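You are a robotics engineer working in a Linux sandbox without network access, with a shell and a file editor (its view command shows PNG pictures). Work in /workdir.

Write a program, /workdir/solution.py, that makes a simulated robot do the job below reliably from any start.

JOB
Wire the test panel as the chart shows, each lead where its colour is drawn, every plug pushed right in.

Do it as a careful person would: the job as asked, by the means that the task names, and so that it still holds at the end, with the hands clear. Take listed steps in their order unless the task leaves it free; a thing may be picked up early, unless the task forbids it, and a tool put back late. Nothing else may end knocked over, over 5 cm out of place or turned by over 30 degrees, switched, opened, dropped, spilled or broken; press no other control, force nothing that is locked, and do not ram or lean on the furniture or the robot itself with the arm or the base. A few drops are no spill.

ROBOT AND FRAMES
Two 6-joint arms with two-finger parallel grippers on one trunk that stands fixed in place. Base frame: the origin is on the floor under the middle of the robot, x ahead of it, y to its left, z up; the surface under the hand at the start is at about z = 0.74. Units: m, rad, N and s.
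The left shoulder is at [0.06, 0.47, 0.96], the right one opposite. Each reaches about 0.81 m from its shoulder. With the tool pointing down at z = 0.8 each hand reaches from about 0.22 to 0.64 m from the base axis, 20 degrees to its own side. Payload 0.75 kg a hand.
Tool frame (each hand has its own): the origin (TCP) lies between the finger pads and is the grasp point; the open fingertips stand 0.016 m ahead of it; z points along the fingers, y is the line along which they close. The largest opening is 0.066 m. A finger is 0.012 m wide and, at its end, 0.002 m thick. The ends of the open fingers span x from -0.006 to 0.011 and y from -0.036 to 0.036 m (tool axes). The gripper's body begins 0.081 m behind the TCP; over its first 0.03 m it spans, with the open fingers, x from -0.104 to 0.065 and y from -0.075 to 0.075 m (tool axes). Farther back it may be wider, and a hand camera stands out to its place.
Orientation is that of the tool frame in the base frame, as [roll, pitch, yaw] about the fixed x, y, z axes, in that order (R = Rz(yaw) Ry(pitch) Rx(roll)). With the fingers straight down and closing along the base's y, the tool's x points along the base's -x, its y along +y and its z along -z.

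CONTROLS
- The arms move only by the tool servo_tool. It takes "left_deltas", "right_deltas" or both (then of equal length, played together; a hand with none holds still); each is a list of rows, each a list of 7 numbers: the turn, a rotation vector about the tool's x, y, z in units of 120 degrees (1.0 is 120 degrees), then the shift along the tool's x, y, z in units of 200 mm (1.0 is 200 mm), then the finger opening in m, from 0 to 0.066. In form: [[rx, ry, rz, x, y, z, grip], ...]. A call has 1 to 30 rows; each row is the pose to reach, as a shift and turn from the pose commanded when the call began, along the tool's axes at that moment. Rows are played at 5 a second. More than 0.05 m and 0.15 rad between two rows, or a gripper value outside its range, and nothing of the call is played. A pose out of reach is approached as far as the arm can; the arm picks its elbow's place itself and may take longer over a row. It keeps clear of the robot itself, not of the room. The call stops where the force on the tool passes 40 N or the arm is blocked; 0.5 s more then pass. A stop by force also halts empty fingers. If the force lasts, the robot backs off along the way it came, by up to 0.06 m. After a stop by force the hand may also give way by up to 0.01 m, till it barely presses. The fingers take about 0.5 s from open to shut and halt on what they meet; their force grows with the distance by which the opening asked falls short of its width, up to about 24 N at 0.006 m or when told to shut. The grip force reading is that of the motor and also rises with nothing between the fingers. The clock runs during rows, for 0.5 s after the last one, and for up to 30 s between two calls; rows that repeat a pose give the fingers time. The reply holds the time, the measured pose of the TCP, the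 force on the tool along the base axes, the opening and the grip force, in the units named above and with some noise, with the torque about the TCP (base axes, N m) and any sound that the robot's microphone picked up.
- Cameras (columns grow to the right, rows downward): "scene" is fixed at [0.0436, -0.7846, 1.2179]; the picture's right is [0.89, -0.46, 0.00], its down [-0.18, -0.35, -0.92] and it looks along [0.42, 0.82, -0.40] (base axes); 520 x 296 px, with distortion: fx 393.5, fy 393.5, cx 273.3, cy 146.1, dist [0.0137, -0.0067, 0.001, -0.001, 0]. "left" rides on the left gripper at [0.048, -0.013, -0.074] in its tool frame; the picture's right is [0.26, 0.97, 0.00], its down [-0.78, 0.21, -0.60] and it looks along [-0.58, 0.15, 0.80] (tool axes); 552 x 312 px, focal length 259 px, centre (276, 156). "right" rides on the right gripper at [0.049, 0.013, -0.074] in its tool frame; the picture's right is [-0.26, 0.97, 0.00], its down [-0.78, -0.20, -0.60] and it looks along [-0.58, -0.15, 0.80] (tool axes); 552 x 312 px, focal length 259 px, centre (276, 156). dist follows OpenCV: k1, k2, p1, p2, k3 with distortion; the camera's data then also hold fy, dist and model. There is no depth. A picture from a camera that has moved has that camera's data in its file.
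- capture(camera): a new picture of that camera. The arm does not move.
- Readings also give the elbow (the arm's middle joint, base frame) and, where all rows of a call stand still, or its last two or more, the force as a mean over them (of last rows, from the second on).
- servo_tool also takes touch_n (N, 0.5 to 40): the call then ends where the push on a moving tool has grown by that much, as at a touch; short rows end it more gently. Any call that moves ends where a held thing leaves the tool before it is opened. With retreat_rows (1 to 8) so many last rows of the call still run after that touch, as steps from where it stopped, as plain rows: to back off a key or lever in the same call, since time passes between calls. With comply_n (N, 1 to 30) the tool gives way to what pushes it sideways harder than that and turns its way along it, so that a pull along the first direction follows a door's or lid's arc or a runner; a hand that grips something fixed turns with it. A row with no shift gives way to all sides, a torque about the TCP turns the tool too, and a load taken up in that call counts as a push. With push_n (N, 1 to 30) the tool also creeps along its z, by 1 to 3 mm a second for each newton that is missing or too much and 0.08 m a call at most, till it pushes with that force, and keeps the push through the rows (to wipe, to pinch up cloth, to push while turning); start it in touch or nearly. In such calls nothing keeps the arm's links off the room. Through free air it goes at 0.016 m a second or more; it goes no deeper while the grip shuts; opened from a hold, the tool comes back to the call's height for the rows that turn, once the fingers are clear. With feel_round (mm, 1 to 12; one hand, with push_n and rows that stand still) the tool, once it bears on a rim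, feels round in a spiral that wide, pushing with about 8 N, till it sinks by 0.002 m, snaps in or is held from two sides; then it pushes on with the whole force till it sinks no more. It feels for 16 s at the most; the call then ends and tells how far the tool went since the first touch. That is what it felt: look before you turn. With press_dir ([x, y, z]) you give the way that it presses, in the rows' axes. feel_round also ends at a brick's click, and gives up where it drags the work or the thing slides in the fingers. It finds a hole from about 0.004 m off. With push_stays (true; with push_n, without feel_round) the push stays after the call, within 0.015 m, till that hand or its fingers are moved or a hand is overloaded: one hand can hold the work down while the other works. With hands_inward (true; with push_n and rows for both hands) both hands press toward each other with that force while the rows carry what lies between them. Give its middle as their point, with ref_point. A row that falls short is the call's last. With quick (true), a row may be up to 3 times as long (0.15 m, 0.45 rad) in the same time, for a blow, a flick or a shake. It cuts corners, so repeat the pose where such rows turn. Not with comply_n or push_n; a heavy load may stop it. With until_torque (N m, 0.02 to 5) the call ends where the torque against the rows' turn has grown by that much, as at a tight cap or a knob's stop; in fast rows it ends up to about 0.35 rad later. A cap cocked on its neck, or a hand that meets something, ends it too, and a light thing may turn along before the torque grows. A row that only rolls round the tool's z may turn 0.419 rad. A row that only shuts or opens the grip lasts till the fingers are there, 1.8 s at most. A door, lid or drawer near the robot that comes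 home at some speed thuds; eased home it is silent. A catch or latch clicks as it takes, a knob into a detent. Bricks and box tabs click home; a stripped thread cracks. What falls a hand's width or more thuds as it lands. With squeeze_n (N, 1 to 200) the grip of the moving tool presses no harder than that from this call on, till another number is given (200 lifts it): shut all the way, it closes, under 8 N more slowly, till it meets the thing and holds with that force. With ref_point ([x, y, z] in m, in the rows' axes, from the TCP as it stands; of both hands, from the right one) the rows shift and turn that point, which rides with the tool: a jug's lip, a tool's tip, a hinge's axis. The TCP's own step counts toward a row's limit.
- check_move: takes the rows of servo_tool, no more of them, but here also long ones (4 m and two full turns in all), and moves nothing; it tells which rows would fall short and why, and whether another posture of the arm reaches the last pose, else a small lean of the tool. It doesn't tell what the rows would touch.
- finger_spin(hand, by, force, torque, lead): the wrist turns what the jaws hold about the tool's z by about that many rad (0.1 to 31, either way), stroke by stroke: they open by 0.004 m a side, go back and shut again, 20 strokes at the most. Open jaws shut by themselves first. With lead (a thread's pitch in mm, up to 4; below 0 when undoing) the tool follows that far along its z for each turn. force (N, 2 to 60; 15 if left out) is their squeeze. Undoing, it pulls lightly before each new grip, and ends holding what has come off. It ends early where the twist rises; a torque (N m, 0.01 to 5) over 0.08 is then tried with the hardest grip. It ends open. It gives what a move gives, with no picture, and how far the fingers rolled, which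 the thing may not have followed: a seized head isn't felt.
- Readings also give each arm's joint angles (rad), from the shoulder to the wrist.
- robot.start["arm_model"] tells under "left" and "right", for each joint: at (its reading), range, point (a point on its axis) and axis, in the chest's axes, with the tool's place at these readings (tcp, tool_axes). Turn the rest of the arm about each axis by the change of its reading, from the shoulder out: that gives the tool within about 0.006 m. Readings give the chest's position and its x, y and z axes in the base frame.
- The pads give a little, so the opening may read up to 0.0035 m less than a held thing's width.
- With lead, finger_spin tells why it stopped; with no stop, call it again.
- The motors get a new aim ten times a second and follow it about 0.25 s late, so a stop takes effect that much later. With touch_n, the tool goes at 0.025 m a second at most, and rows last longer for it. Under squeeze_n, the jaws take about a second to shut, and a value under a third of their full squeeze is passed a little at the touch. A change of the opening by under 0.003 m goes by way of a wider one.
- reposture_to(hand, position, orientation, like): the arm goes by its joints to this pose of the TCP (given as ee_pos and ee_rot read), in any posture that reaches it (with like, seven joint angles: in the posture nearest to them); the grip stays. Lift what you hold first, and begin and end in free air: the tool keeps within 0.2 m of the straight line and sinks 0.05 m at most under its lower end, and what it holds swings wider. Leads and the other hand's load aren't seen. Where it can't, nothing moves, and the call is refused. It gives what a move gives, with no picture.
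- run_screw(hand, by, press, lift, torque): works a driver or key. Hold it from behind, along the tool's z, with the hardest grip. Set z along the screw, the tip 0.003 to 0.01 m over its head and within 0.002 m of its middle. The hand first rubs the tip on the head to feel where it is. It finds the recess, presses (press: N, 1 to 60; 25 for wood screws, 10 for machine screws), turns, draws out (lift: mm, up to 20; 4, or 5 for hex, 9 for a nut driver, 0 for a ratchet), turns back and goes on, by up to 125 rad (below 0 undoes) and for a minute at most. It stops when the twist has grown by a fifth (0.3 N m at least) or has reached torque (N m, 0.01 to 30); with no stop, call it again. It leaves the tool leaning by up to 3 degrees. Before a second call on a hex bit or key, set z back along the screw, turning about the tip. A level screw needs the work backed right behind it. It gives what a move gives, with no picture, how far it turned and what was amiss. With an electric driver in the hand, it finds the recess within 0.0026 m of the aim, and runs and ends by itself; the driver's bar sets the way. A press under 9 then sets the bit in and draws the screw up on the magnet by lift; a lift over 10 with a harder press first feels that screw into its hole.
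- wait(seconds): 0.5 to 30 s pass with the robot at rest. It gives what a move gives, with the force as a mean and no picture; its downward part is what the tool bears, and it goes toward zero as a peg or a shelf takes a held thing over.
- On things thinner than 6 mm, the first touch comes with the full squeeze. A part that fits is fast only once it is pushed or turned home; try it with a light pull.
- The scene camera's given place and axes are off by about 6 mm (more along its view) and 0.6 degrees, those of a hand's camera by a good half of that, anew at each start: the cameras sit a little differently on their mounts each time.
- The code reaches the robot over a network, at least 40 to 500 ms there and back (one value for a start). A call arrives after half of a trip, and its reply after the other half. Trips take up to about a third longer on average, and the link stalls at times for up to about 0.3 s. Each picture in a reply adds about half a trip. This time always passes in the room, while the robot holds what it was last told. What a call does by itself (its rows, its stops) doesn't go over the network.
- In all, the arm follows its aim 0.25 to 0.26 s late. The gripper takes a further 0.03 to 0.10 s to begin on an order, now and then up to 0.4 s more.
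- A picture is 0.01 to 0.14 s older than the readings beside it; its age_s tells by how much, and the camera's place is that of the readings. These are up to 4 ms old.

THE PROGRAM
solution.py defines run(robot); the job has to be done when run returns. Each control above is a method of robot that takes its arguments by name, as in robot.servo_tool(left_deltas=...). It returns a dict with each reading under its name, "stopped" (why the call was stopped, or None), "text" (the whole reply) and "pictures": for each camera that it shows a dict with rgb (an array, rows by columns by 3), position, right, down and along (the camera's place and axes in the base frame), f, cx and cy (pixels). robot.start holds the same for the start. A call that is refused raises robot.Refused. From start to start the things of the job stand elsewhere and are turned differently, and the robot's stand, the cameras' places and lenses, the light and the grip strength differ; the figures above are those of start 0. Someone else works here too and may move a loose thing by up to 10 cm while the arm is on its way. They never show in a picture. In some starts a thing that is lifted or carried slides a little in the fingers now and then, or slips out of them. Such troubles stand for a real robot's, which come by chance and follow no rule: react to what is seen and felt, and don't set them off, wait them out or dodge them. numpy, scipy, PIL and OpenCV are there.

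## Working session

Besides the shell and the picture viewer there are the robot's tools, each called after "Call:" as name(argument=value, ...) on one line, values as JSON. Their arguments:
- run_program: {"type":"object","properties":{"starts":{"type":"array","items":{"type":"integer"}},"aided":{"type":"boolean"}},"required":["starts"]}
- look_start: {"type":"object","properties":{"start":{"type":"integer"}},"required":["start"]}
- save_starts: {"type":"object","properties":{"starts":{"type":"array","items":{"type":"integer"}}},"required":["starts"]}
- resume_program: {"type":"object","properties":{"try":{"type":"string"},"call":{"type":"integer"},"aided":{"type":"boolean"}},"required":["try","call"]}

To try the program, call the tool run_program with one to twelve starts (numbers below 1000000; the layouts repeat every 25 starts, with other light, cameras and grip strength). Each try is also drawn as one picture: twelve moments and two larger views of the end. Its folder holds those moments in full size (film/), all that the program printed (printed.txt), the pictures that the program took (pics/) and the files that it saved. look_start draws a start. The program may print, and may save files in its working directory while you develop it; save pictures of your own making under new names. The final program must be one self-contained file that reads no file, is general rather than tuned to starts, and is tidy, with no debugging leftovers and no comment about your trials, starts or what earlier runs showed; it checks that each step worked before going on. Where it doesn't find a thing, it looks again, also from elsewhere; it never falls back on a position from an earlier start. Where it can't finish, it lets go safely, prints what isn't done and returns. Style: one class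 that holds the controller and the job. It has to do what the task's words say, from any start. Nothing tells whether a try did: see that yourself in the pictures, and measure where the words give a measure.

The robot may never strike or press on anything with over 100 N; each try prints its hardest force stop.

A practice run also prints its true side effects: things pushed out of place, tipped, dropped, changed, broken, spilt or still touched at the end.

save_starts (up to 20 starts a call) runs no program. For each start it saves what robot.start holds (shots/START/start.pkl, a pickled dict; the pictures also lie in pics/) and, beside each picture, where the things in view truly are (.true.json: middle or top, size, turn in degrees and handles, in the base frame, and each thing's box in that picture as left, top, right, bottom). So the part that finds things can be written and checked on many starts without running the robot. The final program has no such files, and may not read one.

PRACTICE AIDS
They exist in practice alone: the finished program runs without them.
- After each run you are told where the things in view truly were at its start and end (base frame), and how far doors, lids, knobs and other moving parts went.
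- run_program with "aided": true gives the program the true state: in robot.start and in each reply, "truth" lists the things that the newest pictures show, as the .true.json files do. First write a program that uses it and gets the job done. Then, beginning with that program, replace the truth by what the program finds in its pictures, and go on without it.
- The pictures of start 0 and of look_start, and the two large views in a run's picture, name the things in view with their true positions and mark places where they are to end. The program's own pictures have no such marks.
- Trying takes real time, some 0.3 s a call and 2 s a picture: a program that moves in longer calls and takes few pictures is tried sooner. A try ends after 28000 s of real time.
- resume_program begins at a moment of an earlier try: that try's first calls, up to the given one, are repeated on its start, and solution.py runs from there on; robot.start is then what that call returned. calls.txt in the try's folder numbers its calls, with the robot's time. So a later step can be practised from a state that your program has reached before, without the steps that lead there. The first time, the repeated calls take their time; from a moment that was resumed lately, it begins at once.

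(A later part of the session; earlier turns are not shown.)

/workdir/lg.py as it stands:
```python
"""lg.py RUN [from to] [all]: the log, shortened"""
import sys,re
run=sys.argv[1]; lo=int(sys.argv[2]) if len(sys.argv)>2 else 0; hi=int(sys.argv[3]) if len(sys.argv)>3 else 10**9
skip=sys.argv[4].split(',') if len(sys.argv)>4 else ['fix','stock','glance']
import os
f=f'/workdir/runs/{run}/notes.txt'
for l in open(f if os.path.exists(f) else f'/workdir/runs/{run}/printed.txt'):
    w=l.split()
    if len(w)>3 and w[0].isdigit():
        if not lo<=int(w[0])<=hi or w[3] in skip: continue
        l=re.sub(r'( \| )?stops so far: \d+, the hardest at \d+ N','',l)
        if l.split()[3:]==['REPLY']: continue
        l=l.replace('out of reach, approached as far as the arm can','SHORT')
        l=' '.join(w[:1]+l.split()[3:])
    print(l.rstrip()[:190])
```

```bash
cd /workdir; for s in 0 8 21 2; do echo == $s; python lg.py 034_start$s 50 200 fix,stock,glance,PLACES,share,MARK,found; done
```

```text
== 0
57 pick (5, 12) right 0.7454 52 [-0.0138 0.7078 -0.7063]
60 plug [0.2746 0.0285 0.7584] [0.0087 -0.9931 -0.1173] [0.4989] 0.8973 [0.0875 1.456 0.1513] miss [-17.2 -0.9 45.9]
62 plug [0.2743 0.0304 0.7552] [0.0046 -0.9942 -0.1076] [0.6383] 0.904 [-0.3 1.9 -3.1] miss [-7.4 -1 17.5]
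64 plug [0.2741 0.0299 0.7564] [-0.0004 -0.9949 -0.1007] [0.6425] 0.9169 [-0.1424 -0.5502 1.126] miss [-4.7 -1.8 1.6]
66 plug [0.274 0.03 0.756] [0.0101 -0.9994 -0.0325] [0.7547] 0.918 [-0.0973 0.1429 -0.4135] miss [-5.2 -2.1 1.5]
67 TROUBLE the fingers did not get round a plug
77 pick (5, 12) right 0.8687 52 [-0.0043 0.5048 -0.8632]
80 plug [0.2746 0.0289 0.7561] [0.0271 -0.9959 0.0869] [0.6799] 0.9472 [0.1 1.7 -0.7] miss [-10 1 47.6]
82 plug [0.2744 0.0288 0.7574] [0.0273 -0.9971 0.0717] [0.602] 0.8935 [-0.2008 -0.1028 1.346] miss [-4.8 -0 12.9]
84 plug [0.2744 0.0286 0.7578] [0.0379 -0.9906 0.1318] [0.574] 0.8661 [0.052 -0.1408 0.4078] miss [-2.7 -1.8 1.1]
86 plug [0.2747 0.0288 0.758] [0.0366 -0.9895 0.14] [0.5934] 0.8654 [0.2999 0.1414 0.1677] miss [-3.2 -2.1 0.8]
87 TROUBLE the fingers did not get round a plug
== 8
56 pick (5, 12) right 0.6048 45 [-0.0097 0.7342 -0.6789]
59 plug [0.3236 -0.0215 0.757] [-0.0059 -0.9993 -0.0373] [0.7189] 0.8812 [-0.3673 0.1783 1.103] miss [-16.7 -2 48.2]
61 plug [0.3236 -0.0201 0.7547] [-0.0046 -0.9997 -0.0259] [0.7189] 0.8364 [0 1.3 -2.3] miss [-7.5 -3.5 17]
63 plug [0.3234 -0.0192 0.7547] [-0.0176 -0.9992 -0.0368] [0.7323] 0.8806 [-0.2717 0.9137 0.0524] miss [-3.3 -4.8 4.3]
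65 plug [0.3238 -0.019 0.7551] [-0.0178 -0.9994 -0.0308] [0.676] 0.8678 [0.4788 0.1965 0.3613] miss [-2.6 -4.3 3.8]
66 TROUBLE the fingers did not get round a plug
75 pick (5, 12) right 0.7681 45 [0.0118 0.6689 -0.7433]
77 plug [0.3242 -0.0206 0.7555] [-0.0042 -0.9969 0.0787] [0.6949] 0.6941 [0.2075 0.8214 -1.094] miss [-15 1.6 46.8]
79 plug [0.3242 -0.0206 0.7554] [-0.0046 -0.997 0.0771] [0.7157] 0.8199 [0.0659 -0.022 -0.1035] miss [-4.3 0.2 14.1]
81 plug [0.3241 -0.021 0.7568] [-0.0081 -0.9975 0.0709] [0.7091] 0.7717 [-0.1385 -0.3826 1.414] miss [-3.4 0.3 0.5]
83 plug [0.3242 -0.0211 0.7565] [-0.0049 -0.9966 0.0817] [0.724] 0.7835 [0.0727 -0.0485 -0.2649] miss [-4.4 -0.7 -0.3]
84 TROUBLE the fingers did not get round a plug
== 21
55 pick (5, 12) left 0.3507 52 [0.0143 0.5982 -0.8012]
57 plug [0.3235 0.1252 0.7569] [0.0079 -0.9988 -0.0482] [0.7836] 0.9005 [0.4 0.3 -1.7] miss [-15.4 0.8 47.5]
59 plug [0.3236 0.1247 0.7578] [0.0031 -0.999 -0.045] [0.7783] 0.8738 [0.114 -0.5347 0.9706] miss [-3 -2.2 13.9]
61 plug [0.3232 0.1243 0.7586] [0.0033 -0.9995 -0.0321] [0.7244] 0.8615 [-0.3679 -0.4329 0.7068] miss [1.1 -0.8 3.5]
63 plug [0.3233 0.1246 0.7582] [0.0073 -0.9988 -0.0476] [0.7501] 0.8804 [0.0902 0.3293 -0.3668] miss [0.5 -0.8 2.8]
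64 TROUBLE the fingers did not get round a plug
73 pick (5, 12) left 0.4685 52 [0.0014 0.5899 -0.8075]
75 plug [0.3235 0.1254 0.7565] [0.0023 -0.9994 -0.035] [0.7138] 0.9101 [0.6 0.7 -1.8] miss [-14.4 1.7 48]
77 plug [0.3234 0.1247 0.758] [-0.0101 -0.9992 0.0384] [0.7383] 0.9008 [-0.1505 -0.6701 1.474] miss [-5 -1 15.5]
79 plug [0.3235 0.1247 0.7585] [-0.0171 -0.9975 0.0689] [0.6821] 0.8536 [0.0977 -0.0137 0.5028] miss [0.3 0.2 2.3]
80 width 0.0109
82 hold [27.1 0 29.7] 49.92 [0.6273] was [26.2 0 30.7] 49.64 1.603
88 in air [([0.406, -0.013, 0.911], [0.09, 0.02, 1.0], [0.85, 0.9])]
88 air grasp right 0.5515 48 [-0.2013 0.7186 -0.6657]
90 plug [0.4054 -0.0138 0.9114] [0.0521 -0.0245 0.9983] [0.6854] 0.8143 [-0.1549 -1.222 0.5451] miss [1.2 1.6 45.6]
92 plug [0.4013 -0.0106 0.9061] [0.0493 -0.0543 0.9973] [0.4597] 0.782 [-4.1 3.2 -5.3] miss [2 6.1 20.6]
94 plug [0.3934 -0.0086 0.9052] [0.0078 -0.099 0.9951] [0.2449] 0.486 [-7.8 2.1 -1] miss [-1.3 9 3.2]
96 plug [0.3894 -0.0042 0.9039] [0.0304 -0.0736 0.9968] [0.2756] 0.4566 [-4 4.3 -1.3] miss [-5.9 3.8 -1.5]
97 TROUBLE the fingers did not get round a plug
== 2
55 pick (5, 12) left 0.2053 45 [0.0092 0.7028 -0.7113]
57 plug [0.2708 0.1259 0.7552] [-0.0204 -0.9986 0.0482] [0.6998] 0.8837 [0.5 0.9 -2.4] miss [-19.4 2 47.7]
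59 plug [0.2708 0.1256 0.7561] [-0.0277 -0.995 0.0957] [0.7186] 0.6184 [-0.0217 -0.2784 0.8155] miss [-5.4 0.7 15.9]
61 plug [0.2706 0.1255 0.757] [-0.0335 -0.992 0.1215] [0.6393] 0.6079 [-0.1623 -0.0637 0.9692] miss [0 0.6 3.3]
63 plug [0.2704 0.1252 0.7571] [-0.0228 -0.9971 0.0732] [0.6198] 0.616 [-0.2199 -0.3299 0.0381] miss [-0.1 0.6 3.1]
64 TROUBLE the fingers did not get round a plug
73 pick (5, 12) left 0.2421 38 [0.0057 0.7342 -0.6789]
75 plug [0.2705 0.1254 0.7567] [-0.0189 -0.9971 0.0731] [0.6165] 0.8681 [0.2076 0.2763 -0.7454] miss [-17 -0.9 45.4]
77 plug [0.2703 0.1241 0.7583] [-0.0069 -0.9999 -0.0114] [0.6923] 0.6308 [-0.1 -1.3 1.7] miss [-5.2 -1.7 12.7]
79 plug [0.2701 0.1239 0.7588] [-0.0082 -0.9998 -0.0187] [0.6726] 0.6203 [-0.1787 -0.1842 0.4849] miss [0.2 -0.6 4.1]
81 plug [0.2703 0.1239 0.7585] [-0.0079 -0.9998 -0.0178] [0.6925] 0.6275 [0.2167 0.0067 -0.2728] miss [0.8 -1.3 3.4]
82 TROUBLE the fingers did not get round a plug
```

```bash
cd /workdir && wc -l wiring.py && sed -n 1,330p wiring.py
```

```text
1654 wiring.py
"""Wires the test panel as its chart shows, using the two hand cameras."""
from itertools import islice, product
from types import SimpleNamespace

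import cv2
import numpy as np
from scipy.optimize import least_squares
from scipy.spatial import cKDTree
from scipy.spatial.transform import Rotation

HANDS = ("left", "right")
UP = np.array([0.0, 0.0, 1.0])
JOINTS = [0, 1, 3, 4, 5, 6]
OPEN = 0.066
EASY = np.array([0, 0, 0, 0, 1, 0])

# The panel, in its own frame: x away from its front, y to the left, z = 0 on its face.
SOCKETS = np.array([[0.056 * row, 0.038 * k, 0.0]
                    for row, ks in ((1, (3, 2, 0.5, -0.5, -2, -3)),
                                    (0, (3, 2, 1, 0, -1, -2, -3)),
                                    (-1, (3, 2, 0, -2, -3))) for k in ks])
RING = 0.0075
FACE = np.array([0.088, 0.142])
PANEL_HEIGHT = 0.042
TEXEL = 0.0005
# The space kept free for the chart behind the panel: its front at the face's level, half width, top.
CHART = (0.135, 0.19, 0.19)

# A plug, by the distance from the tip of its pin.
PIN, BARREL, PLUG = 0.0155, 0.042, 0.052
RADIUS = 0.0059
MIDDLE = (PIN + BARREL) / 2
# Points of its outline: distance from the tip, radius, angle round the axis, end (or 0), weight.
OUTLINE = np.array(
    [[s, r, side * np.pi / 2, 0, weight] for side in (-1, 1) for s, r, weight in
     [(s, RADIUS, 1.0) for s in np.linspace(PIN + 0.002, BARREL - 0.002, 8)]
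     + [(s, 0.0018, 0.4) for s in (0.005, 0.009, 0.013)]
     + [(BARREL + 0.01 * s, 0.0039 - 0.0012 * s, 0.6) for s in (0.25, 0.55, 0.85)]]
    + [[s, RADIUS - 0.0002, angle, end, 1.0] for s, end in ((PIN, -1), (BARREL, 1))
       for angle in (-1.05, -0.85, -0.65, 0.65, 0.85, 1.05)]
    + [[PIN, RADIUS - 0.0002, angle, -1, 0.7] for angle in (-0.45, 0.45)]
    + [[0.0, 0.0004, angle, -1, 1.0] for angle in (-0.3, 0.3)])

# The outline of an open finger's end in the tool frame.
FINGER = np.array([[0.016, 0.0504, -0.02], [0.0091, 0.0332, 0.016],
                   [-0.0008, 0.0329, 0.0155], [-0.0133, 0.0362, -0.02]])

# The hand's parts, each from one cross-section to another: x from, x to, y from, y to, z.
FINGER_PARTS = [((-0.001, 0.009, 0, 0.002, 0.016), (-0.025, 0.027, 0.003, 0.021, -0.045)),
                ((-0.025, 0.025, 0.004, 0.022, -0.056), (-0.02, 0.02, 0.006, 0.026, -0.08))]
BODY_PARTS = [((-0.023, 0.023, -0.075, 0.075, -0.081), (-0.023, 0.023, -0.075, 0.075, -0.103)),
              ((-0.03, 0.03, -0.025, 0.025, -0.12), (-0.03, 0.03, -0.03, 0.03, -0.22)),
              ((-0.098, -0.055, -0.026, 0.026, -0.095), (-0.105, -0.06, -0.026, 0.026, -0.125)),
              ((0.047, 0.062, -0.022, 0.022, -0.073), (0.05, 0.065, -0.022, 0.022, -0.092))]
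# The place between the pads where a barrel is held, and the openings used round a plug.
PINCH = np.array([0.004, 0.0, 0.0098])
AROUND, CLEAR = 0.03, 0.022
# The angle in degrees between the fingers and a hanging plug at which its cable clears the hand.
HANGING = 48
# Where on its pin a plug is held for the other hand to take it.
PIN_HOLD = 0.005
# The height over the panel's face at which the hands clear the cables.
ABOVE = 0.15
# How far apart the rear ends of a lead's plugs may be held.
SPAN = 0.22

# How far each joint's command leads its reading: at rest, and more or less while it turns.
LEAD = np.array([0.0, -0.006, 0.0, -0.002, -0.002, 0.0, 0.002, 0.0125, 0.007, 0.004, 0.004, 0.002])
LEAD_SPREAD = np.array([0.001, 0.004, 0.003, 0.006, 0.004, 0.006, 0.001, 0.003, 0.002, 0.002, 0.002, 0.001])
# How far each joint gives way under a torque, in rad per N m.
SOFTNESS = np.array([0.006, 0.0065, 0.004, 0.008, 0.008, 0.008])
# Spread of the joint offsets, the wrist's flex and the camera's mount.
CALIBRATION = np.array([0.025, 0.008, 0.008, 0.06, 0.05, 0.05, 0.012, 0.015, 0.003]
                       + [0.004] * 3 + [0.005] * 3)


def unit(v):
    return v / np.linalg.norm(v, axis=-1, keepdims=True)


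def turn(vector):
    return cv2.Rodrigues(np.asarray(vector, float))[0]


def turn_of(matrix):
    return Rotation.from_matrix(matrix).as_rotvec()


def about_z(a):
    c, s = np.cos(a), np.sin(a)
    return np.array([[c, -s, 0], [s, c, 0], [0, 0, 1]])


def about_y(a):
    c, s = np.cos(a), np.sin(a)
    return np.array([[c, 0, s], [0, 1, 0], [-s, 0, c]])


def leaning(azimuth, tilt, camera_up=False):
    """Tool axes with the fingers tilted from straight down toward an azimuth (degrees)."""
    axes = about_z(np.radians(azimuth)) @ about_y(np.pi - np.radians(tilt))
    return axes @ about_z(np.pi) if camera_up else axes


def sample(image, uv):
    """Bilinear samples of an image at an array of pixel places."""
    flat = np.asarray(uv, np.float32).reshape(-1, 2)
    count = len(flat)
    flat = np.pad(flat, ((0, -count % 256), (0, 0))).reshape(-1, 256, 2)
    out = cv2.remap(image, flat, None, cv2.INTER_LINEAR, borderMode=cv2.BORDER_REPLICATE)
    return out.reshape((-1,) + image.shape[2:])[:count].reshape(uv.shape[:-1] + image.shape[2:])


def skin(parts):
    """Points about a centimetre apart on the surface of parts of the hand."""
    points = []
    for first, last in np.array(parts):
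        levels = int(abs(last[4] - first[4]) / 0.011) + 2
        for level, (x0, x1, y0, y1, z) in enumerate(np.linspace(first, last, levels)):
            xs, ys = (np.linspace(a, b, int((b - a) / 0.012) + 2) for a, b in ((x0, x1), (y0, y1)))
            points += [(x, y, z) for x in xs for y in ys
                       if level == 0 or x in (xs[0], xs[-1]) or y in (ys[0], ys[-1])]
    return np.array(points)


class Trouble(Exception):
    """A step did not work out."""


class Wiring:
    def __init__(self, robot):
        self.robot = robot
        self.reply = robot.start
        self.arms = {hand: self.describe_arm(hand) for hand in HANDS}
        self.panel = None
        self.texture = None
        self.marks = None
        self.leads = []
        self.seated = {}
        self.snaps = 0
        self.random = np.random.default_rng(0)
        self.skins = skin(FINGER_PARTS), skin(BODY_PARTS)

    def mark(self, name):
        """Hook for development."""

    def note(self, *words, **things):
        """Hook for development."""

    # ------------------------------------------------------------------ arm model

    def describe_arm(self, hand):
        start = self.robot.start
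        model = start["arm_model"][hand]
        points = np.array(model["point"])
        upper = points[3] - points[1]
        arm = SimpleNamespace(
            name=hand, side=-model["axis"][0][2], limits=np.array(model["range"])[JOINTS].T,
            shoulder=points[1] + np.round(start["chest position"], 3),
            upper=np.linalg.norm(upper), fore=np.linalg.norm(points[5] - points[3]),
            hand=np.linalg.norm(model["tcp"] - points[5]),
            bend=np.arctan2(np.cross(UP, upper) @ model["axis"][1], upper[2]) - model["at"][1],
            calibration=np.zeros(len(CALIBRATION)), spread=np.diag(CALIBRATION ** 2),
            lead=LEAD.copy(), lead_spread=np.diag(LEAD_SPREAD ** 2), drift=np.zeros(6), grip=OPEN,
            white=np.ones(3, np.float32), held=None)
        position, axes = self.reading(arm)
        picture = start["pictures"][hand]
        arm.mount = (axes.T @ (picture["position"] - position), axes.T @ self.camera_axes(picture))
        arm.q = np.array(model["at"])[JOINTS]
        arm.command = (position, axes)
        return arm

    def reading(self, arm):
        return (np.array(self.reply[arm.name + "_ee_pos"]),
                Rotation.from_euler("xyz", self.reply[arm.name + "_ee_rot"]).as_matrix())

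    @staticmethod
    def camera_axes(picture):
        u, _, v = np.linalg.svd(np.array([picture[k] for k in ("right", "down", "along")]).T)
        return u @ v

    @staticmethod
    def links(arm, q):
        """Elbow, wrist and TCP, and the axes of the forearm, the wrist and the tool."""
        waist = about_z(-arm.side * q[0])
        fore = waist @ about_y(q[1] + q[2])
        wrist = fore @ about_z(-arm.side * q[3])
        tool = wrist @ about_y(q[4]) @ about_z(-arm.side * q[5])
        elbow = arm.shoulder + arm.upper * (waist @ about_y(q[1] + arm.bend))[:, 2]
        centre = elbow + arm.fore * fore[:, 2]
        return elbow, centre, centre + arm.hand * tool[:, 2], fore, wrist, tool

    def forward(self, arm, q):
        links = self.links(arm, q)
        return links[2], links[5]

    @staticmethod
    def inverse(arm, position, axes):
        """The joint angles of both wrist postures for a pose; none if it is too far."""
        reach = position - arm.hand * axes[:, 2] - arm.shoulder
        cosine = (reach @ reach - arm.upper ** 2 - arm.fore ** 2) / (2 * arm.upper * arm.fore)
        if abs(cosine) > 1:
            return []
        fold = np.arccos(cosine)
        waist = np.arctan2(reach[1], reach[0])
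        lift = (np.arctan2(np.hypot(reach[0], reach[1]), reach[2])
                - np.arctan2(arm.fore * np.sin(fold), arm.upper + arm.fore * cosine))
        w = (about_z(waist) @ about_y(lift + fold)).T @ axes
        return [np.array([-arm.side * waist, lift - arm.bend, fold + arm.bend,
                          -arm.side * np.arctan2(f * w[1, 2], f * w[0, 2]),
                          f * np.arccos(np.clip(w[2, 2], -1, 1)),
                          -arm.side * np.arctan2(f * w[2, 1], -f * w[2, 0])]) for f in (1, -1)]

    def joint_error(self, arm, q, calibration):
        """True minus read joint angles: offsets, and the wrist's flex under the hand's weight."""
        _, _, _, fore, wrist, tool = self.links(arm, q)
        torque = np.cross(0.08 * tool[:, 2] - 0.01 * tool[:, 0], -8.3 * UP)
        load = np.array([-arm.side * fore[:, 2], wrist[:, 1], -arm.side * tool[:, 2]]) @ torque
        return calibration[:6] + np.r_[0, 0, 0, calibration[6:9] * load]

    def tool_at(self, arm, q, calibration=None):
        calibration = arm.calibration if calibration is None else calibration
        return self.forward(arm, q + self.joint_error(arm, q, calibration))

    @staticmethod
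    def camera_mount(arm, calibration=None):
        calibration = arm.calibration if calibration is None else calibration
        return arm.mount[0] + calibration[9:12], turn(calibration[12:]) @ arm.mount[1]

    def camera_at(self, arm, q, calibration=None):
        position, axes = self.tool_at(arm, q, calibration)
        offset, mounting = self.camera_mount(arm, calibration)
        return position + axes @ offset, axes @ mounting

    def tool(self, arm):
        """Where the tool truly is, as far as the model and the last picture tell."""
        position, axes = self.tool_at(arm, arm.q)
        return position + arm.drift[:3], turn(arm.drift[3:]) @ axes

    def postures(self, arm, position, axes, margin=0.1):
        """Joint readings at which the tool truly has this pose."""
        found = []
        for true in self.inverse(arm, position - arm.drift[:3], turn(-arm.drift[3:]) @ axes):
            q = true - self.joint_error(arm, true, arm.calibration)
            q = true - self.joint_error(arm, q, arm.calibration)
            if (q > arm.limits[0] + margin).all() and (q < arm.limits[1] - margin).all() \
                    and q[2] > 0.45:
                found.append(q)
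        return found

    def posture(self, arm, position, axes, near=None, margin=0.03):
        near = arm.q if near is None else near
        found = self.postures(arm, position, axes, margin)
        if not found:
            raise Trouble(f"the {arm.name} arm cannot reach {np.round(position, 3)}")
        return min(found, key=lambda q: np.abs(q - near).sum())

    # --------------------------------------------------------------------- motion

    def call(self, name, **arguments):
        reply = getattr(self.robot, name)(**arguments)
        self.snaps += "snap" in str(reply.get("heard"))
        if name != "capture":
            self.reply = reply
            for arm in self.arms.values():
                coarse = np.array(reply[arm.name + "_joint angles"])[JOINTS]
                arm.q = self.joints_of(arm, *self.reading(arm), coarse)
        return reply

    def joints_of(self, arm, position, axes, near):
        found = [q for q in self.inverse(arm, position, axes) if np.abs(q - near).max() < 0.1]
        return found[0] if found else near

    def other(self, arm):
        return next(other for other in self.arms.values() if other is not arm)

    def play(self, poses, **options):
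        """Commands lists of poses, given by hand, in one call."""
        arms = [self.arms[hand] for hand in poses]
        for arm in arms:
            position, axes = arm.command
            options[arm.name + "_deltas"] = [
                [float(v) for v in np.r_[turn_of(axes.T @ r) / np.radians(120),
                                         axes.T @ (p - position) / 0.2, arm.grip]]
                for p, r in poses[arm.name]]
        reply = self.call("servo_tool", **options)
        for arm in arms:
            arm.command = self.reading(arm) if reply["stopped"] else poses[arm.name][-1]
        short = [arm for arm in arms if any(arm.name in key and "out of reach" in key for key in reply)]
        for arm in short:
            arm.command = self.reading(arm)
        if reply["stopped"] or short:
            raise Trouble("an arm did not get to its goal")

    def aims(self, arm, path, push):
        """Joint commands that lead a path by the friction and by a push downward, and the last senses."""
        sense, moved_to, aims = np.zeros(6), arm.q, [self.joints_of(arm, *arm.command, arm.q)]
        for q in path:
            moving = np.abs(q - moved_to) > 8e-4
            sense, moved_to = np.where(moving, np.sign(q - moved_to), sense), np.where(moving, q, moved_to)
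            aims.append(q + arm.lead[:6] + sense * arm.lead[6:])
            if push:
                aims[-1] -= push * SOFTNESS * self.jacobian(arm, q, PINCH)[2]
        return np.array(aims), sense

    def rows_needed(self, arm, first, last, speed):
        for count in range(1, 200):
            part = [self.forward(arm, q) for q in np.linspace(first, last, count + 1)]
            if all(np.linalg.norm(a[0] - b[0]) < min(0.045, speed / 5 + 0.012)
                   and np.trace(a[1].T @ b[1]) > 1 + 2 * np.cos(0.14) for a, b in zip(part, part[1:])):
                break
        return count

    def follow(self, paths, speed=0.2, hold=0, push=None):
        """Moves through equally many joint readings for each hand given, and learns from free moves."""
        arms = [self.arms[hand] for hand in paths]
        starts = [arm.q for arm in arms]
        aims, senses = zip(*(self.aims(arm, paths[arm.name], push) for arm in arms))
        rows = []
        for first, last in zip(np.stack(aims, axis=1), np.stack(aims, axis=1)[1:]):
            count = max(self.rows_needed(arm, a, b, speed) for arm, a, b in zip(arms, first, last))
            rows += list(np.linspace(first, last, count + 1)[1:])
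        rows += [rows[-1]] * hold
        for part in np.array_split(rows, (len(rows) + 27) // 28):
            self.play({arm.name: [self.forward(arm, q) for q in part[:, k]] for k, arm in enumerate(arms)})
        if push is None:
            for arm, aim, sense, start in zip(arms, aims, senses, starts):
                self.learn_lead(arm, aim[-1] - arm.q, sense, np.abs(arm.q - start))

    def jacobian(self, arm, q, point=np.zeros(3)):
```

```bash
cd /workdir && sed -n 330,700p wiring.py
```

```text
    def jacobian(self, arm, q, point=np.zeros(3)):
        """How a point of the tool shifts and the tool turns with each joint."""
        position, axes = self.forward(arm, q)
        poses = [self.forward(arm, q + change) for change in 1e-5 * np.eye(6)]
        return np.array([np.r_[p - position + (r - axes) @ point, turn_of(r @ axes.T)] for p, r in poses]).T / 1e-5

    def learn_lead(self, arm, lead, sense, way):
        """Updates how far the commands must lead the joints from where a free move ended."""
        arm.lead_spread[:6, :6] += np.diag(LEAD_SPREAD[:6] ** 2) * min(0.01 + way.max(), 0.5)
        inverse = np.linalg.pinv(self.jacobian(arm, arm.q), 0.01)
        noise = inverse @ np.diag([0.0003] * 3 + [0.004] * 3) ** 2 @ inverse.T
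        noise += np.diag(np.where((sense != 0) & (way > 0.0015), 0.001 + min(0.02 * way.max(), 0.004), 0.02) ** 2)
        model = np.c_[np.eye(6), np.diag(sense)]
        gain = arm.lead_spread @ model.T @ np.linalg.inv(model @ arm.lead_spread @ model.T + noise)
        arm.lead = arm.lead + gain @ np.clip(lead - model @ arm.lead, -0.02, 0.02)
        arm.lead_spread = arm.lead_spread - gain @ model @ arm.lead_spread

    def line(self, arm, position, axes=None, speed=0.12, **options):
        """Moves the tool along a straight line."""
        here, now = self.tool(arm)
        twist = turn_of(now.T @ (now if axes is None else axes))
        count = int(max(np.linalg.norm(position - here) * 5 / speed,
                        np.linalg.norm(twist) / 0.1)) + 1
        path = [arm.q]
        for share in np.arange(1, count + 1) / count:
            path.append(self.posture(arm, here + share * (position - here),
                                     now @ turn(share * twist), path[-1]))
        self.follow({arm.name: path[1:]}, speed, **options)

    def swing(self, arm, q):
        """Moves by the joints, easing out at the end."""
        arm.drift = np.zeros(6)
        ease = min(0.5, 0.04 / max(np.abs(q - arm.q).max(), 1e-6))
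        self.follow({arm.name: [q + (arm.q - q) * ease, q]})

    def set_grip(self, arm, opening, **options):
        arm.grip = opening
        self.play({arm.name: [arm.command]}, **options)
        return self.reply[arm.name + "_width"]

    # -------------------------------------------------------------------- cameras

    def look(self, arm):
        """Takes a picture, placed as well as the arm's model and the panel in it allow."""
        picture = self.call("capture", camera=arm.name)["pictures"][arm.name]
        axes = self.camera_axes(picture) @ arm.mount[1].T
        arm.q = self.joints_of(arm, picture["position"] - axes @ arm.mount[0], axes, arm.q)
        rgb = np.ascontiguousarray(picture["rgb"], dtype=np.float32)
        view = SimpleNamespace(arm=arm, q=arm.q, rgb=rgb, grey=rgb.mean(axis=2), f=picture["f"],
                               centre=np.array([picture["cx"], picture["cy"]]) - 0.5, fixed=False,
                               opening=self.reply[arm.name + "_width"], misfit=None)
        view.smooth = cv2.GaussianBlur(rgb, (0, 0), 0.7)
        view.fingers = self.finger_mask(view).astype(np.float32)
        view.position, view.axes = self.camera_at(arm, arm.q)
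        if self.texture is not None and not self.fix_on_panel(view):
            position, axes = self.tool(arm)
            offset, mounting = self.camera_mount(arm)
            view.position, view.axes = position + axes @ offset, axes @ mounting
        return view

    @staticmethod
    def project(view, points, shift=None):
        position, axes = view.position, view.axes
        if shift is not None:
            position, axes = position + shift[:3], turn(shift[3:]) @ axes
        local = (points - position) @ axes
        return local[..., :2] / np.maximum(local[..., 2:], 1e-3) * view.f + view.centre

    @staticmethod
    def rays(view, uv):
        flat = (np.asarray(uv, float) - view.centre) / view.f
        return np.concatenate([flat, np.ones_like(flat[..., :1])], axis=-1) @ view.axes.T

    def on_level(self, view, uv, height):
        """Where the rays of pixels meet a level plane, and their depths there."""
        rays = self.rays(view, uv)
        depth = (height - view.position[2]) / np.minimum(rays[..., 2], -1e-3)
        return view.position + rays * depth[..., None], depth

    @staticmethod
    def inside(view, uv, margin=0):
        return ((uv >= margin) & (uv <= np.array(view.grey.shape[::-1]) - 1 - margin)).all(axis=-1)

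    def hand_view(self, view):
        """The same picture with its camera placed in the tool frame."""
        local = SimpleNamespace(**vars(view))
        local.position, local.axes = self.camera_mount(view.arm)
        return local

    def finger_mask(self, view):
        """The pixels that the fingers may cover."""
        mask = np.zeros(view.grey.shape, np.uint8)
        local = self.hand_view(view)
        body = np.array([[0.011, 0.0, 0.018], [-0.003, 0.0, 0.018], [0.018, 0.019, -0.02],
                         [-0.016, 0.0, -0.02], [0.018, 0.0, -0.02], [-0.022, 0.0, -0.05]])
        base = np.array([[x, y, z] for x in (-0.02, 0.021) for y, z in
                         ((0.0, -0.03), (0.024, -0.028), (0.04, -0.04), (0.04, -0.06), (0.0, -0.06))])
        for side in (-1, 1):
            for part in (body, base):
                uv = self.project(local, (part + [0, view.opening / 2, 0]) * [1, side, 1])
                cv2.fillConvexPoly(mask, cv2.convexHull(np.round(uv).astype(np.int32)), 1)
        return mask > 0

    # ---------------------------------------------------------------------- panel

    def on_panel(self, points, panel=None):
        panel = self.panel if panel is None else panel
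        return points @ about_z(panel[3]).T + panel[:3]

    def find_rings(self, view):
        """Centres and long diameters of dark ellipses on a light ground."""
        grey = cv2.resize(view.grey, None, fx=2, fy=2, interpolation=cv2.INTER_CUBIC)
        shade = grey / (cv2.morphologyEx(grey, cv2.MORPH_CLOSE, np.ones((75, 75), np.uint8)) + 5)
        rings = []
        for level in (0.6, 0.45, 0.75):
            outlines, tree = cv2.findContours((shade < level).astype(np.uint8),
                                              cv2.RETR_CCOMP, cv2.CHAIN_APPROX_NONE)
            for outline, links in zip(outlines, tree[0] if outlines else []):
                if links[3] >= 0 or len(outline) < 24:
                    continue
                (u, v), (short, long), _ = cv2.fitEllipse(outline)
                ring = np.array([u / 2 - 0.25, v / 2 - 0.25, long / 2])
                if 6 < short and long < min(100, 3.5 * short) \
                        and abs(cv2.contourArea(outline) / (np.pi * short * long / 4) - 1) < 0.035 \
                        and all(np.linalg.norm(ring[:2] - other[:2]) > 3 for other in rings):
                    rings.append(ring)
        return np.array(rings).reshape(-1, 3)

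    @staticmethod
    def match_layout(flat, pixels, slack, tolerance):
        """Matches spots to the sockets: their numbers, their pixels and the mapping, or None.

        flat holds the spots as complex numbers, roughly to the panel's scale and turn.
        """
        layout = SOCKETS @ [1, 1j, 0]
        pairs = np.array([(a, b) for a in range(len(layout)) for b in range(len(layout))
                          if 0 < abs(layout[a] - layout[b]) < 0.08])
        guesses = {}
        for i, j in zip(*np.triu_indices(len(flat), 1)):
            factor = (flat[j] - flat[i]) / (layout[pairs[:, 1]] - layout[pairs[:, 0]])
            likely = (np.abs(np.log(np.abs(factor))) < slack) & (np.abs(np.angle(factor)) < 0.9)
            for k, a in zip(factor[likely], pairs[likely, 0]):
                gaps = np.abs((flat[i] + k * (layout - layout[a]))[:, None] - flat)
                hits = np.where(gaps.min(axis=1) < 0.011 * abs(k))[0]
                if len(hits) >= 6:
                    guesses[tuple(hits), tuple(gaps.argmin(axis=1)[hits])] = len(hits)
        fits = []
        for numbers, which in sorted(guesses, key=guesses.get)[-40:]:
            mapping = cv2.findHomography(SOCKETS[list(numbers), :2], pixels[list(which)])[0]
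            if mapping is not None:
                uv = cv2.perspectiveTransform(SOCKETS[None, :, :2], mapping)[0]
                gaps = np.linalg.norm(uv[:, None] - pixels, axis=2)
                hits = np.where(gaps.min(axis=1) < tolerance)[0]
                if len(set(gaps.argmin(axis=1)[hits])) == len(hits):
                    fits.append((hits, pixels[gaps.argmin(axis=1)[hits]], uv))
        fits.sort(key=lambda fit: -len(fit[0]))
        if not fits or len(fits[0][0]) < 7:
            return None
        numbers, places, uv = fits[0]
        if any(len(other[0]) == len(numbers) and np.abs(other[2] - uv)[numbers].max() > 10
               for other in fits[1:]):
            return None
        return fits[0]

    def match_rings(self, view):
        """Tells which sockets a picture shows: their numbers and their pixels."""
        rings = self.find_rings(view)
        rays = self.rays(view, rings[:, :2])
        level = view.position[2] + rays[:, 2] * 2 * RING * view.f / rings[:, 2]
        pixels = rings[(rays[:, 2] < -0.2) & (np.abs(level - 0.8) < 0.09), :2]
        match = self.match_layout(self.on_level(view, pixels, 0.8)[0] @ [1, 1j, 0], pixels, 0.3, 1.5)
        return match and match[:2]

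    def finger_outline(self, views):
        """Pixels on the edges of the open fingers' ends, each with the edge that it lies on."""
        light = np.percentile([view.grey for view in views], 80, axis=0).astype(np.float32)
        light = cv2.GaussianBlur(np.minimum(light, 170), (0, 0), 0.7)
        local = self.hand_view(views[0])
        edges = [(FINGER[a] * [1, side, 1], FINGER[a + 1] * [1, side, 1], side)
                 for side in (-1, 1) for a in range(3)]
        shares = (np.linspace(0.45, 0.92, 8), np.linspace(0.25, 0.75, 5), np.linspace(0.08, 0.55, 8))
        points = np.array([a + s * (b - a) for k, (a, b, _) in enumerate(edges) for s in shares[k % 3]])
        along = np.array([self.project(local, b) - self.project(local, a)
                          for k, (a, b, _) in enumerate(edges) for _ in shares[k % 3]])
        normals = unit(along[:, ::-1] * [1, -1]) * -np.sign(points[:, 1:2])
        grid = np.arange(-0.012, 0.0121, 0.001)
        shifts = np.array(np.meshgrid(grid, grid[6:-6], grid)).reshape(3, -1).T
        uv = self.project(local, points - shifts[:, None])
        contrast = (sample(light, uv + 2 * normals) - sample(light, uv - 2 * normals)).mean(axis=1)
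        uv = uv[contrast.argmax()]
        steps = np.arange(-5, 5.01, 0.25)
        slope = np.gradient(sample(light, uv[:, None] + steps[:, None] * normals[:, None]), axis=1)
        weights = np.maximum(slope - 0.5 * slope.max(axis=1, keepdims=True), 0) + 1e-9
        places = uv + normals * (weights @ steps / weights.sum(axis=1))[:, None]
        return points, normals, places

    def calibrate(self, views):
        """Fits the panel's place and both arms' errors to the sockets and fingers seen."""
        outlines = {hand: self.finger_outline([v for v in views if v.arm.name == hand])
                    for hand in HANDS}
        size = len(CALIBRATION)

        def residuals(x):
            out = []
            for k, hand in enumerate(HANDS):
                arm, calibration = self.arms[hand], x[4 + k * size:4 + (k + 1) * size]
                for view in views:
                    if view.arm is arm and view.rings:
                        view.position, view.axes = self.camera_at(arm, view.q, calibration)
                        uv = self.project(view, self.on_panel(SOCKETS[view.rings[0]], x[:4]))
                        out.append((uv - view.rings[1]).ravel() * 3 / np.sqrt(len(uv)))
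                points, normals, places = outlines[hand]
                local = self.hand_view(next(v for v in views if v.arm is arm))
                local.position, local.axes = self.camera_mount(arm, calibration)
                out.append(((self.project(local, points) - places) * normals).sum(axis=1) * 0.7)
                out.append(calibration / CALIBRATION)
            return np.concatenate(out)

        fit = least_squares(residuals, np.r_[self.panel, np.zeros(2 * size)], loss="soft_l1",
                            x_scale=np.r_[[0.01] * 4, CALIBRATION, CALIBRATION], max_nfev=30)
        self.panel = fit.x[:4]
        for k, hand in enumerate(HANDS):
            part = slice(4 + k * size, 4 + (k + 1) * size)
            self.arms[hand].calibration = fit.x[part].copy()
            self.arms[hand].spread = 4 * np.linalg.inv(fit.jac[:, part].T @ fit.jac[:, part])
        self.note("calibrated", self.panel, np.sqrt(np.mean(fit.fun ** 2)), np.abs(fit.fun).max())
        for view in views:
            view.position, view.axes = self.camera_at(view.arm, view.q)
            if view.rings:
                self.place_view(view, self.on_panel(SOCKETS[view.rings[0]]), view.rings[1],
                                np.diag([0.002] * 3 + [0.01] * 3) ** 2)

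    def place_view(self, view, points, uv, spread, start=None):
        """Shifts a picture's camera so that known points fall on their pixels."""
        shift, prior = np.zeros(6) if start is None else start, np.linalg.inv(spread)
        for softness in (4.0, 2.0, 1.0, 0.5, 0.4, 0.4):
            base = self.project(view, points, shift)
            jacobian = np.stack([(self.project(view, points, shift + d) - base).ravel() / 1e-5
                                 for d in np.eye(6) * 1e-5], axis=1)
            gaps = np.linalg.norm(uv - base, axis=1)
            weights = np.repeat(1 / (1 + (gaps / softness) ** 2) ** 2, 2) / (0.6 * softness) ** 2
            information = jacobian.T * weights @ jacobian + prior
            shift += np.linalg.solve(information,
                                     jacobian.T * weights @ (uv - base).ravel() - prior @ shift)
        view.position, view.axes = view.position + shift[:3], turn(shift[3:]) @ view.axes
        return shift, np.linalg.inv(information), gaps < 0.9

    def face_points(self):
        x, y = np.meshgrid(*(np.arange(-half, half, TEXEL) for half in FACE), indexing="ij")
        return np.stack([x, y, np.zeros_like(x)], axis=-1)

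    def learn_texture(self, views):
        """Joins the pictures to a flat map of the panel's print, and picks marks on it."""
        points = self.on_panel(self.face_points())
        layers, weights = [], []
        for view in views:
            uv = self.project(view, points)
            flat = sample(view.grey, uv)
            free = cv2.erode((self.inside(view, uv) & (sample(
                self.finger_mask(view).astype(np.float32), uv) == 0)).astype(np.uint8), np.ones((9, 9)))
            paper = cv2.GaussianBlur(cv2.morphologyEx(flat, cv2.MORPH_CLOSE, np.ones((41, 41))), (0, 0), 6)
            layers.append(flat / (paper + 1))
            sight = view.position - points
            weights.append(free * (sight[..., 2] / np.linalg.norm(sight, axis=2) ** 3) ** 2)
        layers, weights = np.array(layers), np.array(weights)
        order = layers.argsort(axis=0)
        share = np.take_along_axis(weights, order, 0).cumsum(axis=0)
        median = np.take_along_axis(np.take_along_axis(layers, order, 0),
                                    (share >= share[-1] / 2).argmax(axis=0)[None], 0)
        weights = weights * np.exp(-((layers - median) / 0.25) ** 2)
        total = weights.sum(axis=0)
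        self.texture = np.where(total > 0, (layers * weights).sum(axis=0) / (total + 1e-12),
                                1).astype(np.float32)
        usable = cv2.erode((total > 0).astype(np.uint8), np.ones((37, 37)), borderValue=0)
        for socket in SOCKETS:
            cv2.circle(usable, tuple(int(v) for v in ((socket[:2] + FACE) / TEXEL)[::-1]), 24, 0, -1)
        corners = cv2.goodFeaturesToTrack(cv2.GaussianBlur(self.texture, (0, 0), 1.5), 70, 0.04, 20,
                                          mask=usable, blockSize=17)[:, 0, ::-1]
        self.marks = np.vstack([SOCKETS, np.c_[corners * TEXEL - FACE, np.zeros(len(corners))]])

    def match_marks(self, view, reach):
        """Finds the panel's marks within some pixels of where they are expected."""
        height, width = view.grey.shape
        corners = np.array([[0, 0], [0.05, 0], [0.05, 0.05], [0, 0.05]])
        centre = np.clip(((self.on_level(view, [width / 2, height / 8], self.panel[2])[0]
                           - self.panel[:3]) @ about_z(self.panel[3]))[:2], -FACE, FACE)
        local = (self.on_panel(np.c_[corners + centre, np.zeros(4)]) - view.position) @ view.axes
        plane = np.c_[(local[1] - local[0]) / 0.05, (local[3] - local[0]) / 0.05, local[0]]
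        plane = plane @ [[0, TEXEL, -FACE[0] - centre[0]], [TEXEL, 0, -FACE[1] - centre[1]], [0, 0, 1]]
        lens = np.array([[3 * view.f, 0, 3 * view.centre[0] + 1], [0, 3 * view.f, 3 * view.centre[1] + 1],
                         [0, 0, 1]])
        drawn = cv2.warpPerspective(self.texture, lens @ plane, (3 * width, 3 * height), borderValue=1)
        drawn = cv2.GaussianBlur(cv2.resize(drawn, (width, height), interpolation=cv2.INTER_AREA), (0, 0), 0.8)
        grey = cv2.GaussianBlur(view.grey, (0, 0), 0.6)
        covered = self.finger_mask(view)
        points, places = [], []
        for number, point in enumerate(self.on_panel(self.marks)):
            sight = view.position - point
            depth = -sight @ view.axes[:, 2]
            if number in self.seated or depth < 0.04 or sight[2] < 0.2 * np.linalg.norm(sight):
                continue
            uv = self.project(view, point)
            box = self.project(view, point + 0.009 * np.array([[1, 0, 0], [0, 1, 0], [0.7, 0.7, 0], [0.7, -0.7, 0]]))
            a, b = np.clip(np.abs(box - uv).max(axis=0), 5, 26).astype(int)
            u, v = np.round(uv).astype(int)
            if not (a < u < width - a - 1 and b < v < height - b - 1) \
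                    or covered[v - b:v + b + 1, u - a:u + a + 1].mean() > 0.1:
                continue
            left, top = max(u - a - reach, 0), max(v - b - reach, 0)
            score = cv2.matchTemplate(grey[top:v + b + reach + 1, left:u + a + reach + 1],
                                      drawn[v - b:v + b + 1, u - a:u + a + 1], cv2.TM_CCOEFF_NORMED)
            _, best, _, (i, j) = cv2.minMaxLoc(score)
            if best > 0.72 and 0 < i < score.shape[1] - 1 and 0 < j < score.shape[0] - 1:
                patch = score[j - 1:j + 2, i - 1:i + 2]
                slope = np.array([patch[1, 2] - patch[1, 0], patch[2, 1] - patch[0, 1]]) / 2
                cross = (patch[2, 2] + patch[0, 0] - patch[0, 2] - patch[2, 0]) / 4
                bend = np.array([[patch[1, 2] + patch[1, 0] - 2 * best, cross],
                                 [cross, patch[2, 1] + patch[0, 1] - 2 * best]]) - 1e-4 * np.eye(2)
                fine = np.clip(-np.linalg.solve(bend, slope), -1, 1)
                points.append(point)
                places.append(uv + [left + i + a - u, top + j + b - v] + fine)
        return np.array(points).reshape(-1, 3), np.array(places).reshape(-1, 2)

    def fix_on_panel(self, view):
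        """Places a picture by the panel's print, and lets the arm's model learn from it."""
        arm = view.arm
        guess = (view.position, view.axes)
        columns = []
        for change in np.diag(CALIBRATION * 1e-3):
            position, axes = self.camera_at(arm, view.q, arm.calibration + change)
            columns.append(np.r_[position - guess[0], turn_of(axes @ guess[1].T)] / change.max())
        jacobian = np.array(columns).T
        spread = jacobian @ arm.spread @ jacobian.T + np.diag([0.0015] * 3 + [0.007] * 3) ** 2
        points, uv = self.match_marks(view, 14)
        if len(points) < 4:
            return False
        gaps = uv - self.project(view, points)
        votes = np.linalg.norm(gaps[:, None] - gaps, axis=2) < 4
        agreed = votes[votes.sum(axis=1).argmax()]
        if agreed.sum() < 4:
            return False
        ray = unit(self.rays(view, uv[agreed])).mean(axis=0)
        view.axes = turn(np.cross(ray, unit(points[agreed] - view.position).mean(axis=0))) @ view.axes
        self.place_view(view, points, uv, 4 * spread)
        points, uv = self.match_marks(view, 4)
        if len(points) >= 4:
            self.place_view(view, points, uv, 4 * spread)
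            start = np.r_[view.position - guess[0], turn_of(view.axes @ guess[1].T)]
            good = np.linalg.norm(self.project(view, points) - uv, axis=1) < 1.2
        if len(points) < 4 or good.sum() < max(4, 0.5 * len(good)):
            view.position, view.axes = guess
            return False
        view.position, view.axes = guess
        shift, remaining, good = self.place_view(view, points[good], uv[good], spread, start)
        gain = arm.spread @ jacobian.T @ np.linalg.inv(spread)
        arm.calibration = arm.calibration + 0.5 * gain @ shift
        arm.spread = arm.spread - 0.3 * gain @ (spread - remaining) @ gain.T
        offset, mounting = self.camera_mount(arm)
        axes = view.axes @ mounting.T
        model = self.tool_at(arm, view.q)
        arm.drift = np.r_[view.position - axes @ offset - model[0], turn_of(axes @ model[1].T)]
        view.fixed = True
        self.note("fix", arm.name, good.sum(), len(points), 1000 * shift[:3], np.degrees(shift[3:]),
                  np.sqrt(np.mean((self.project(view, points) - uv) ** 2)))
        return True

    def park(self, arm):
        q = self.posture(arm, np.array([0.3, 0.38 * arm.side, 1.0]), leaning(0, 0), EASY)
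        if self.texture is None:
            self.swing(arm, q)
        else:
```

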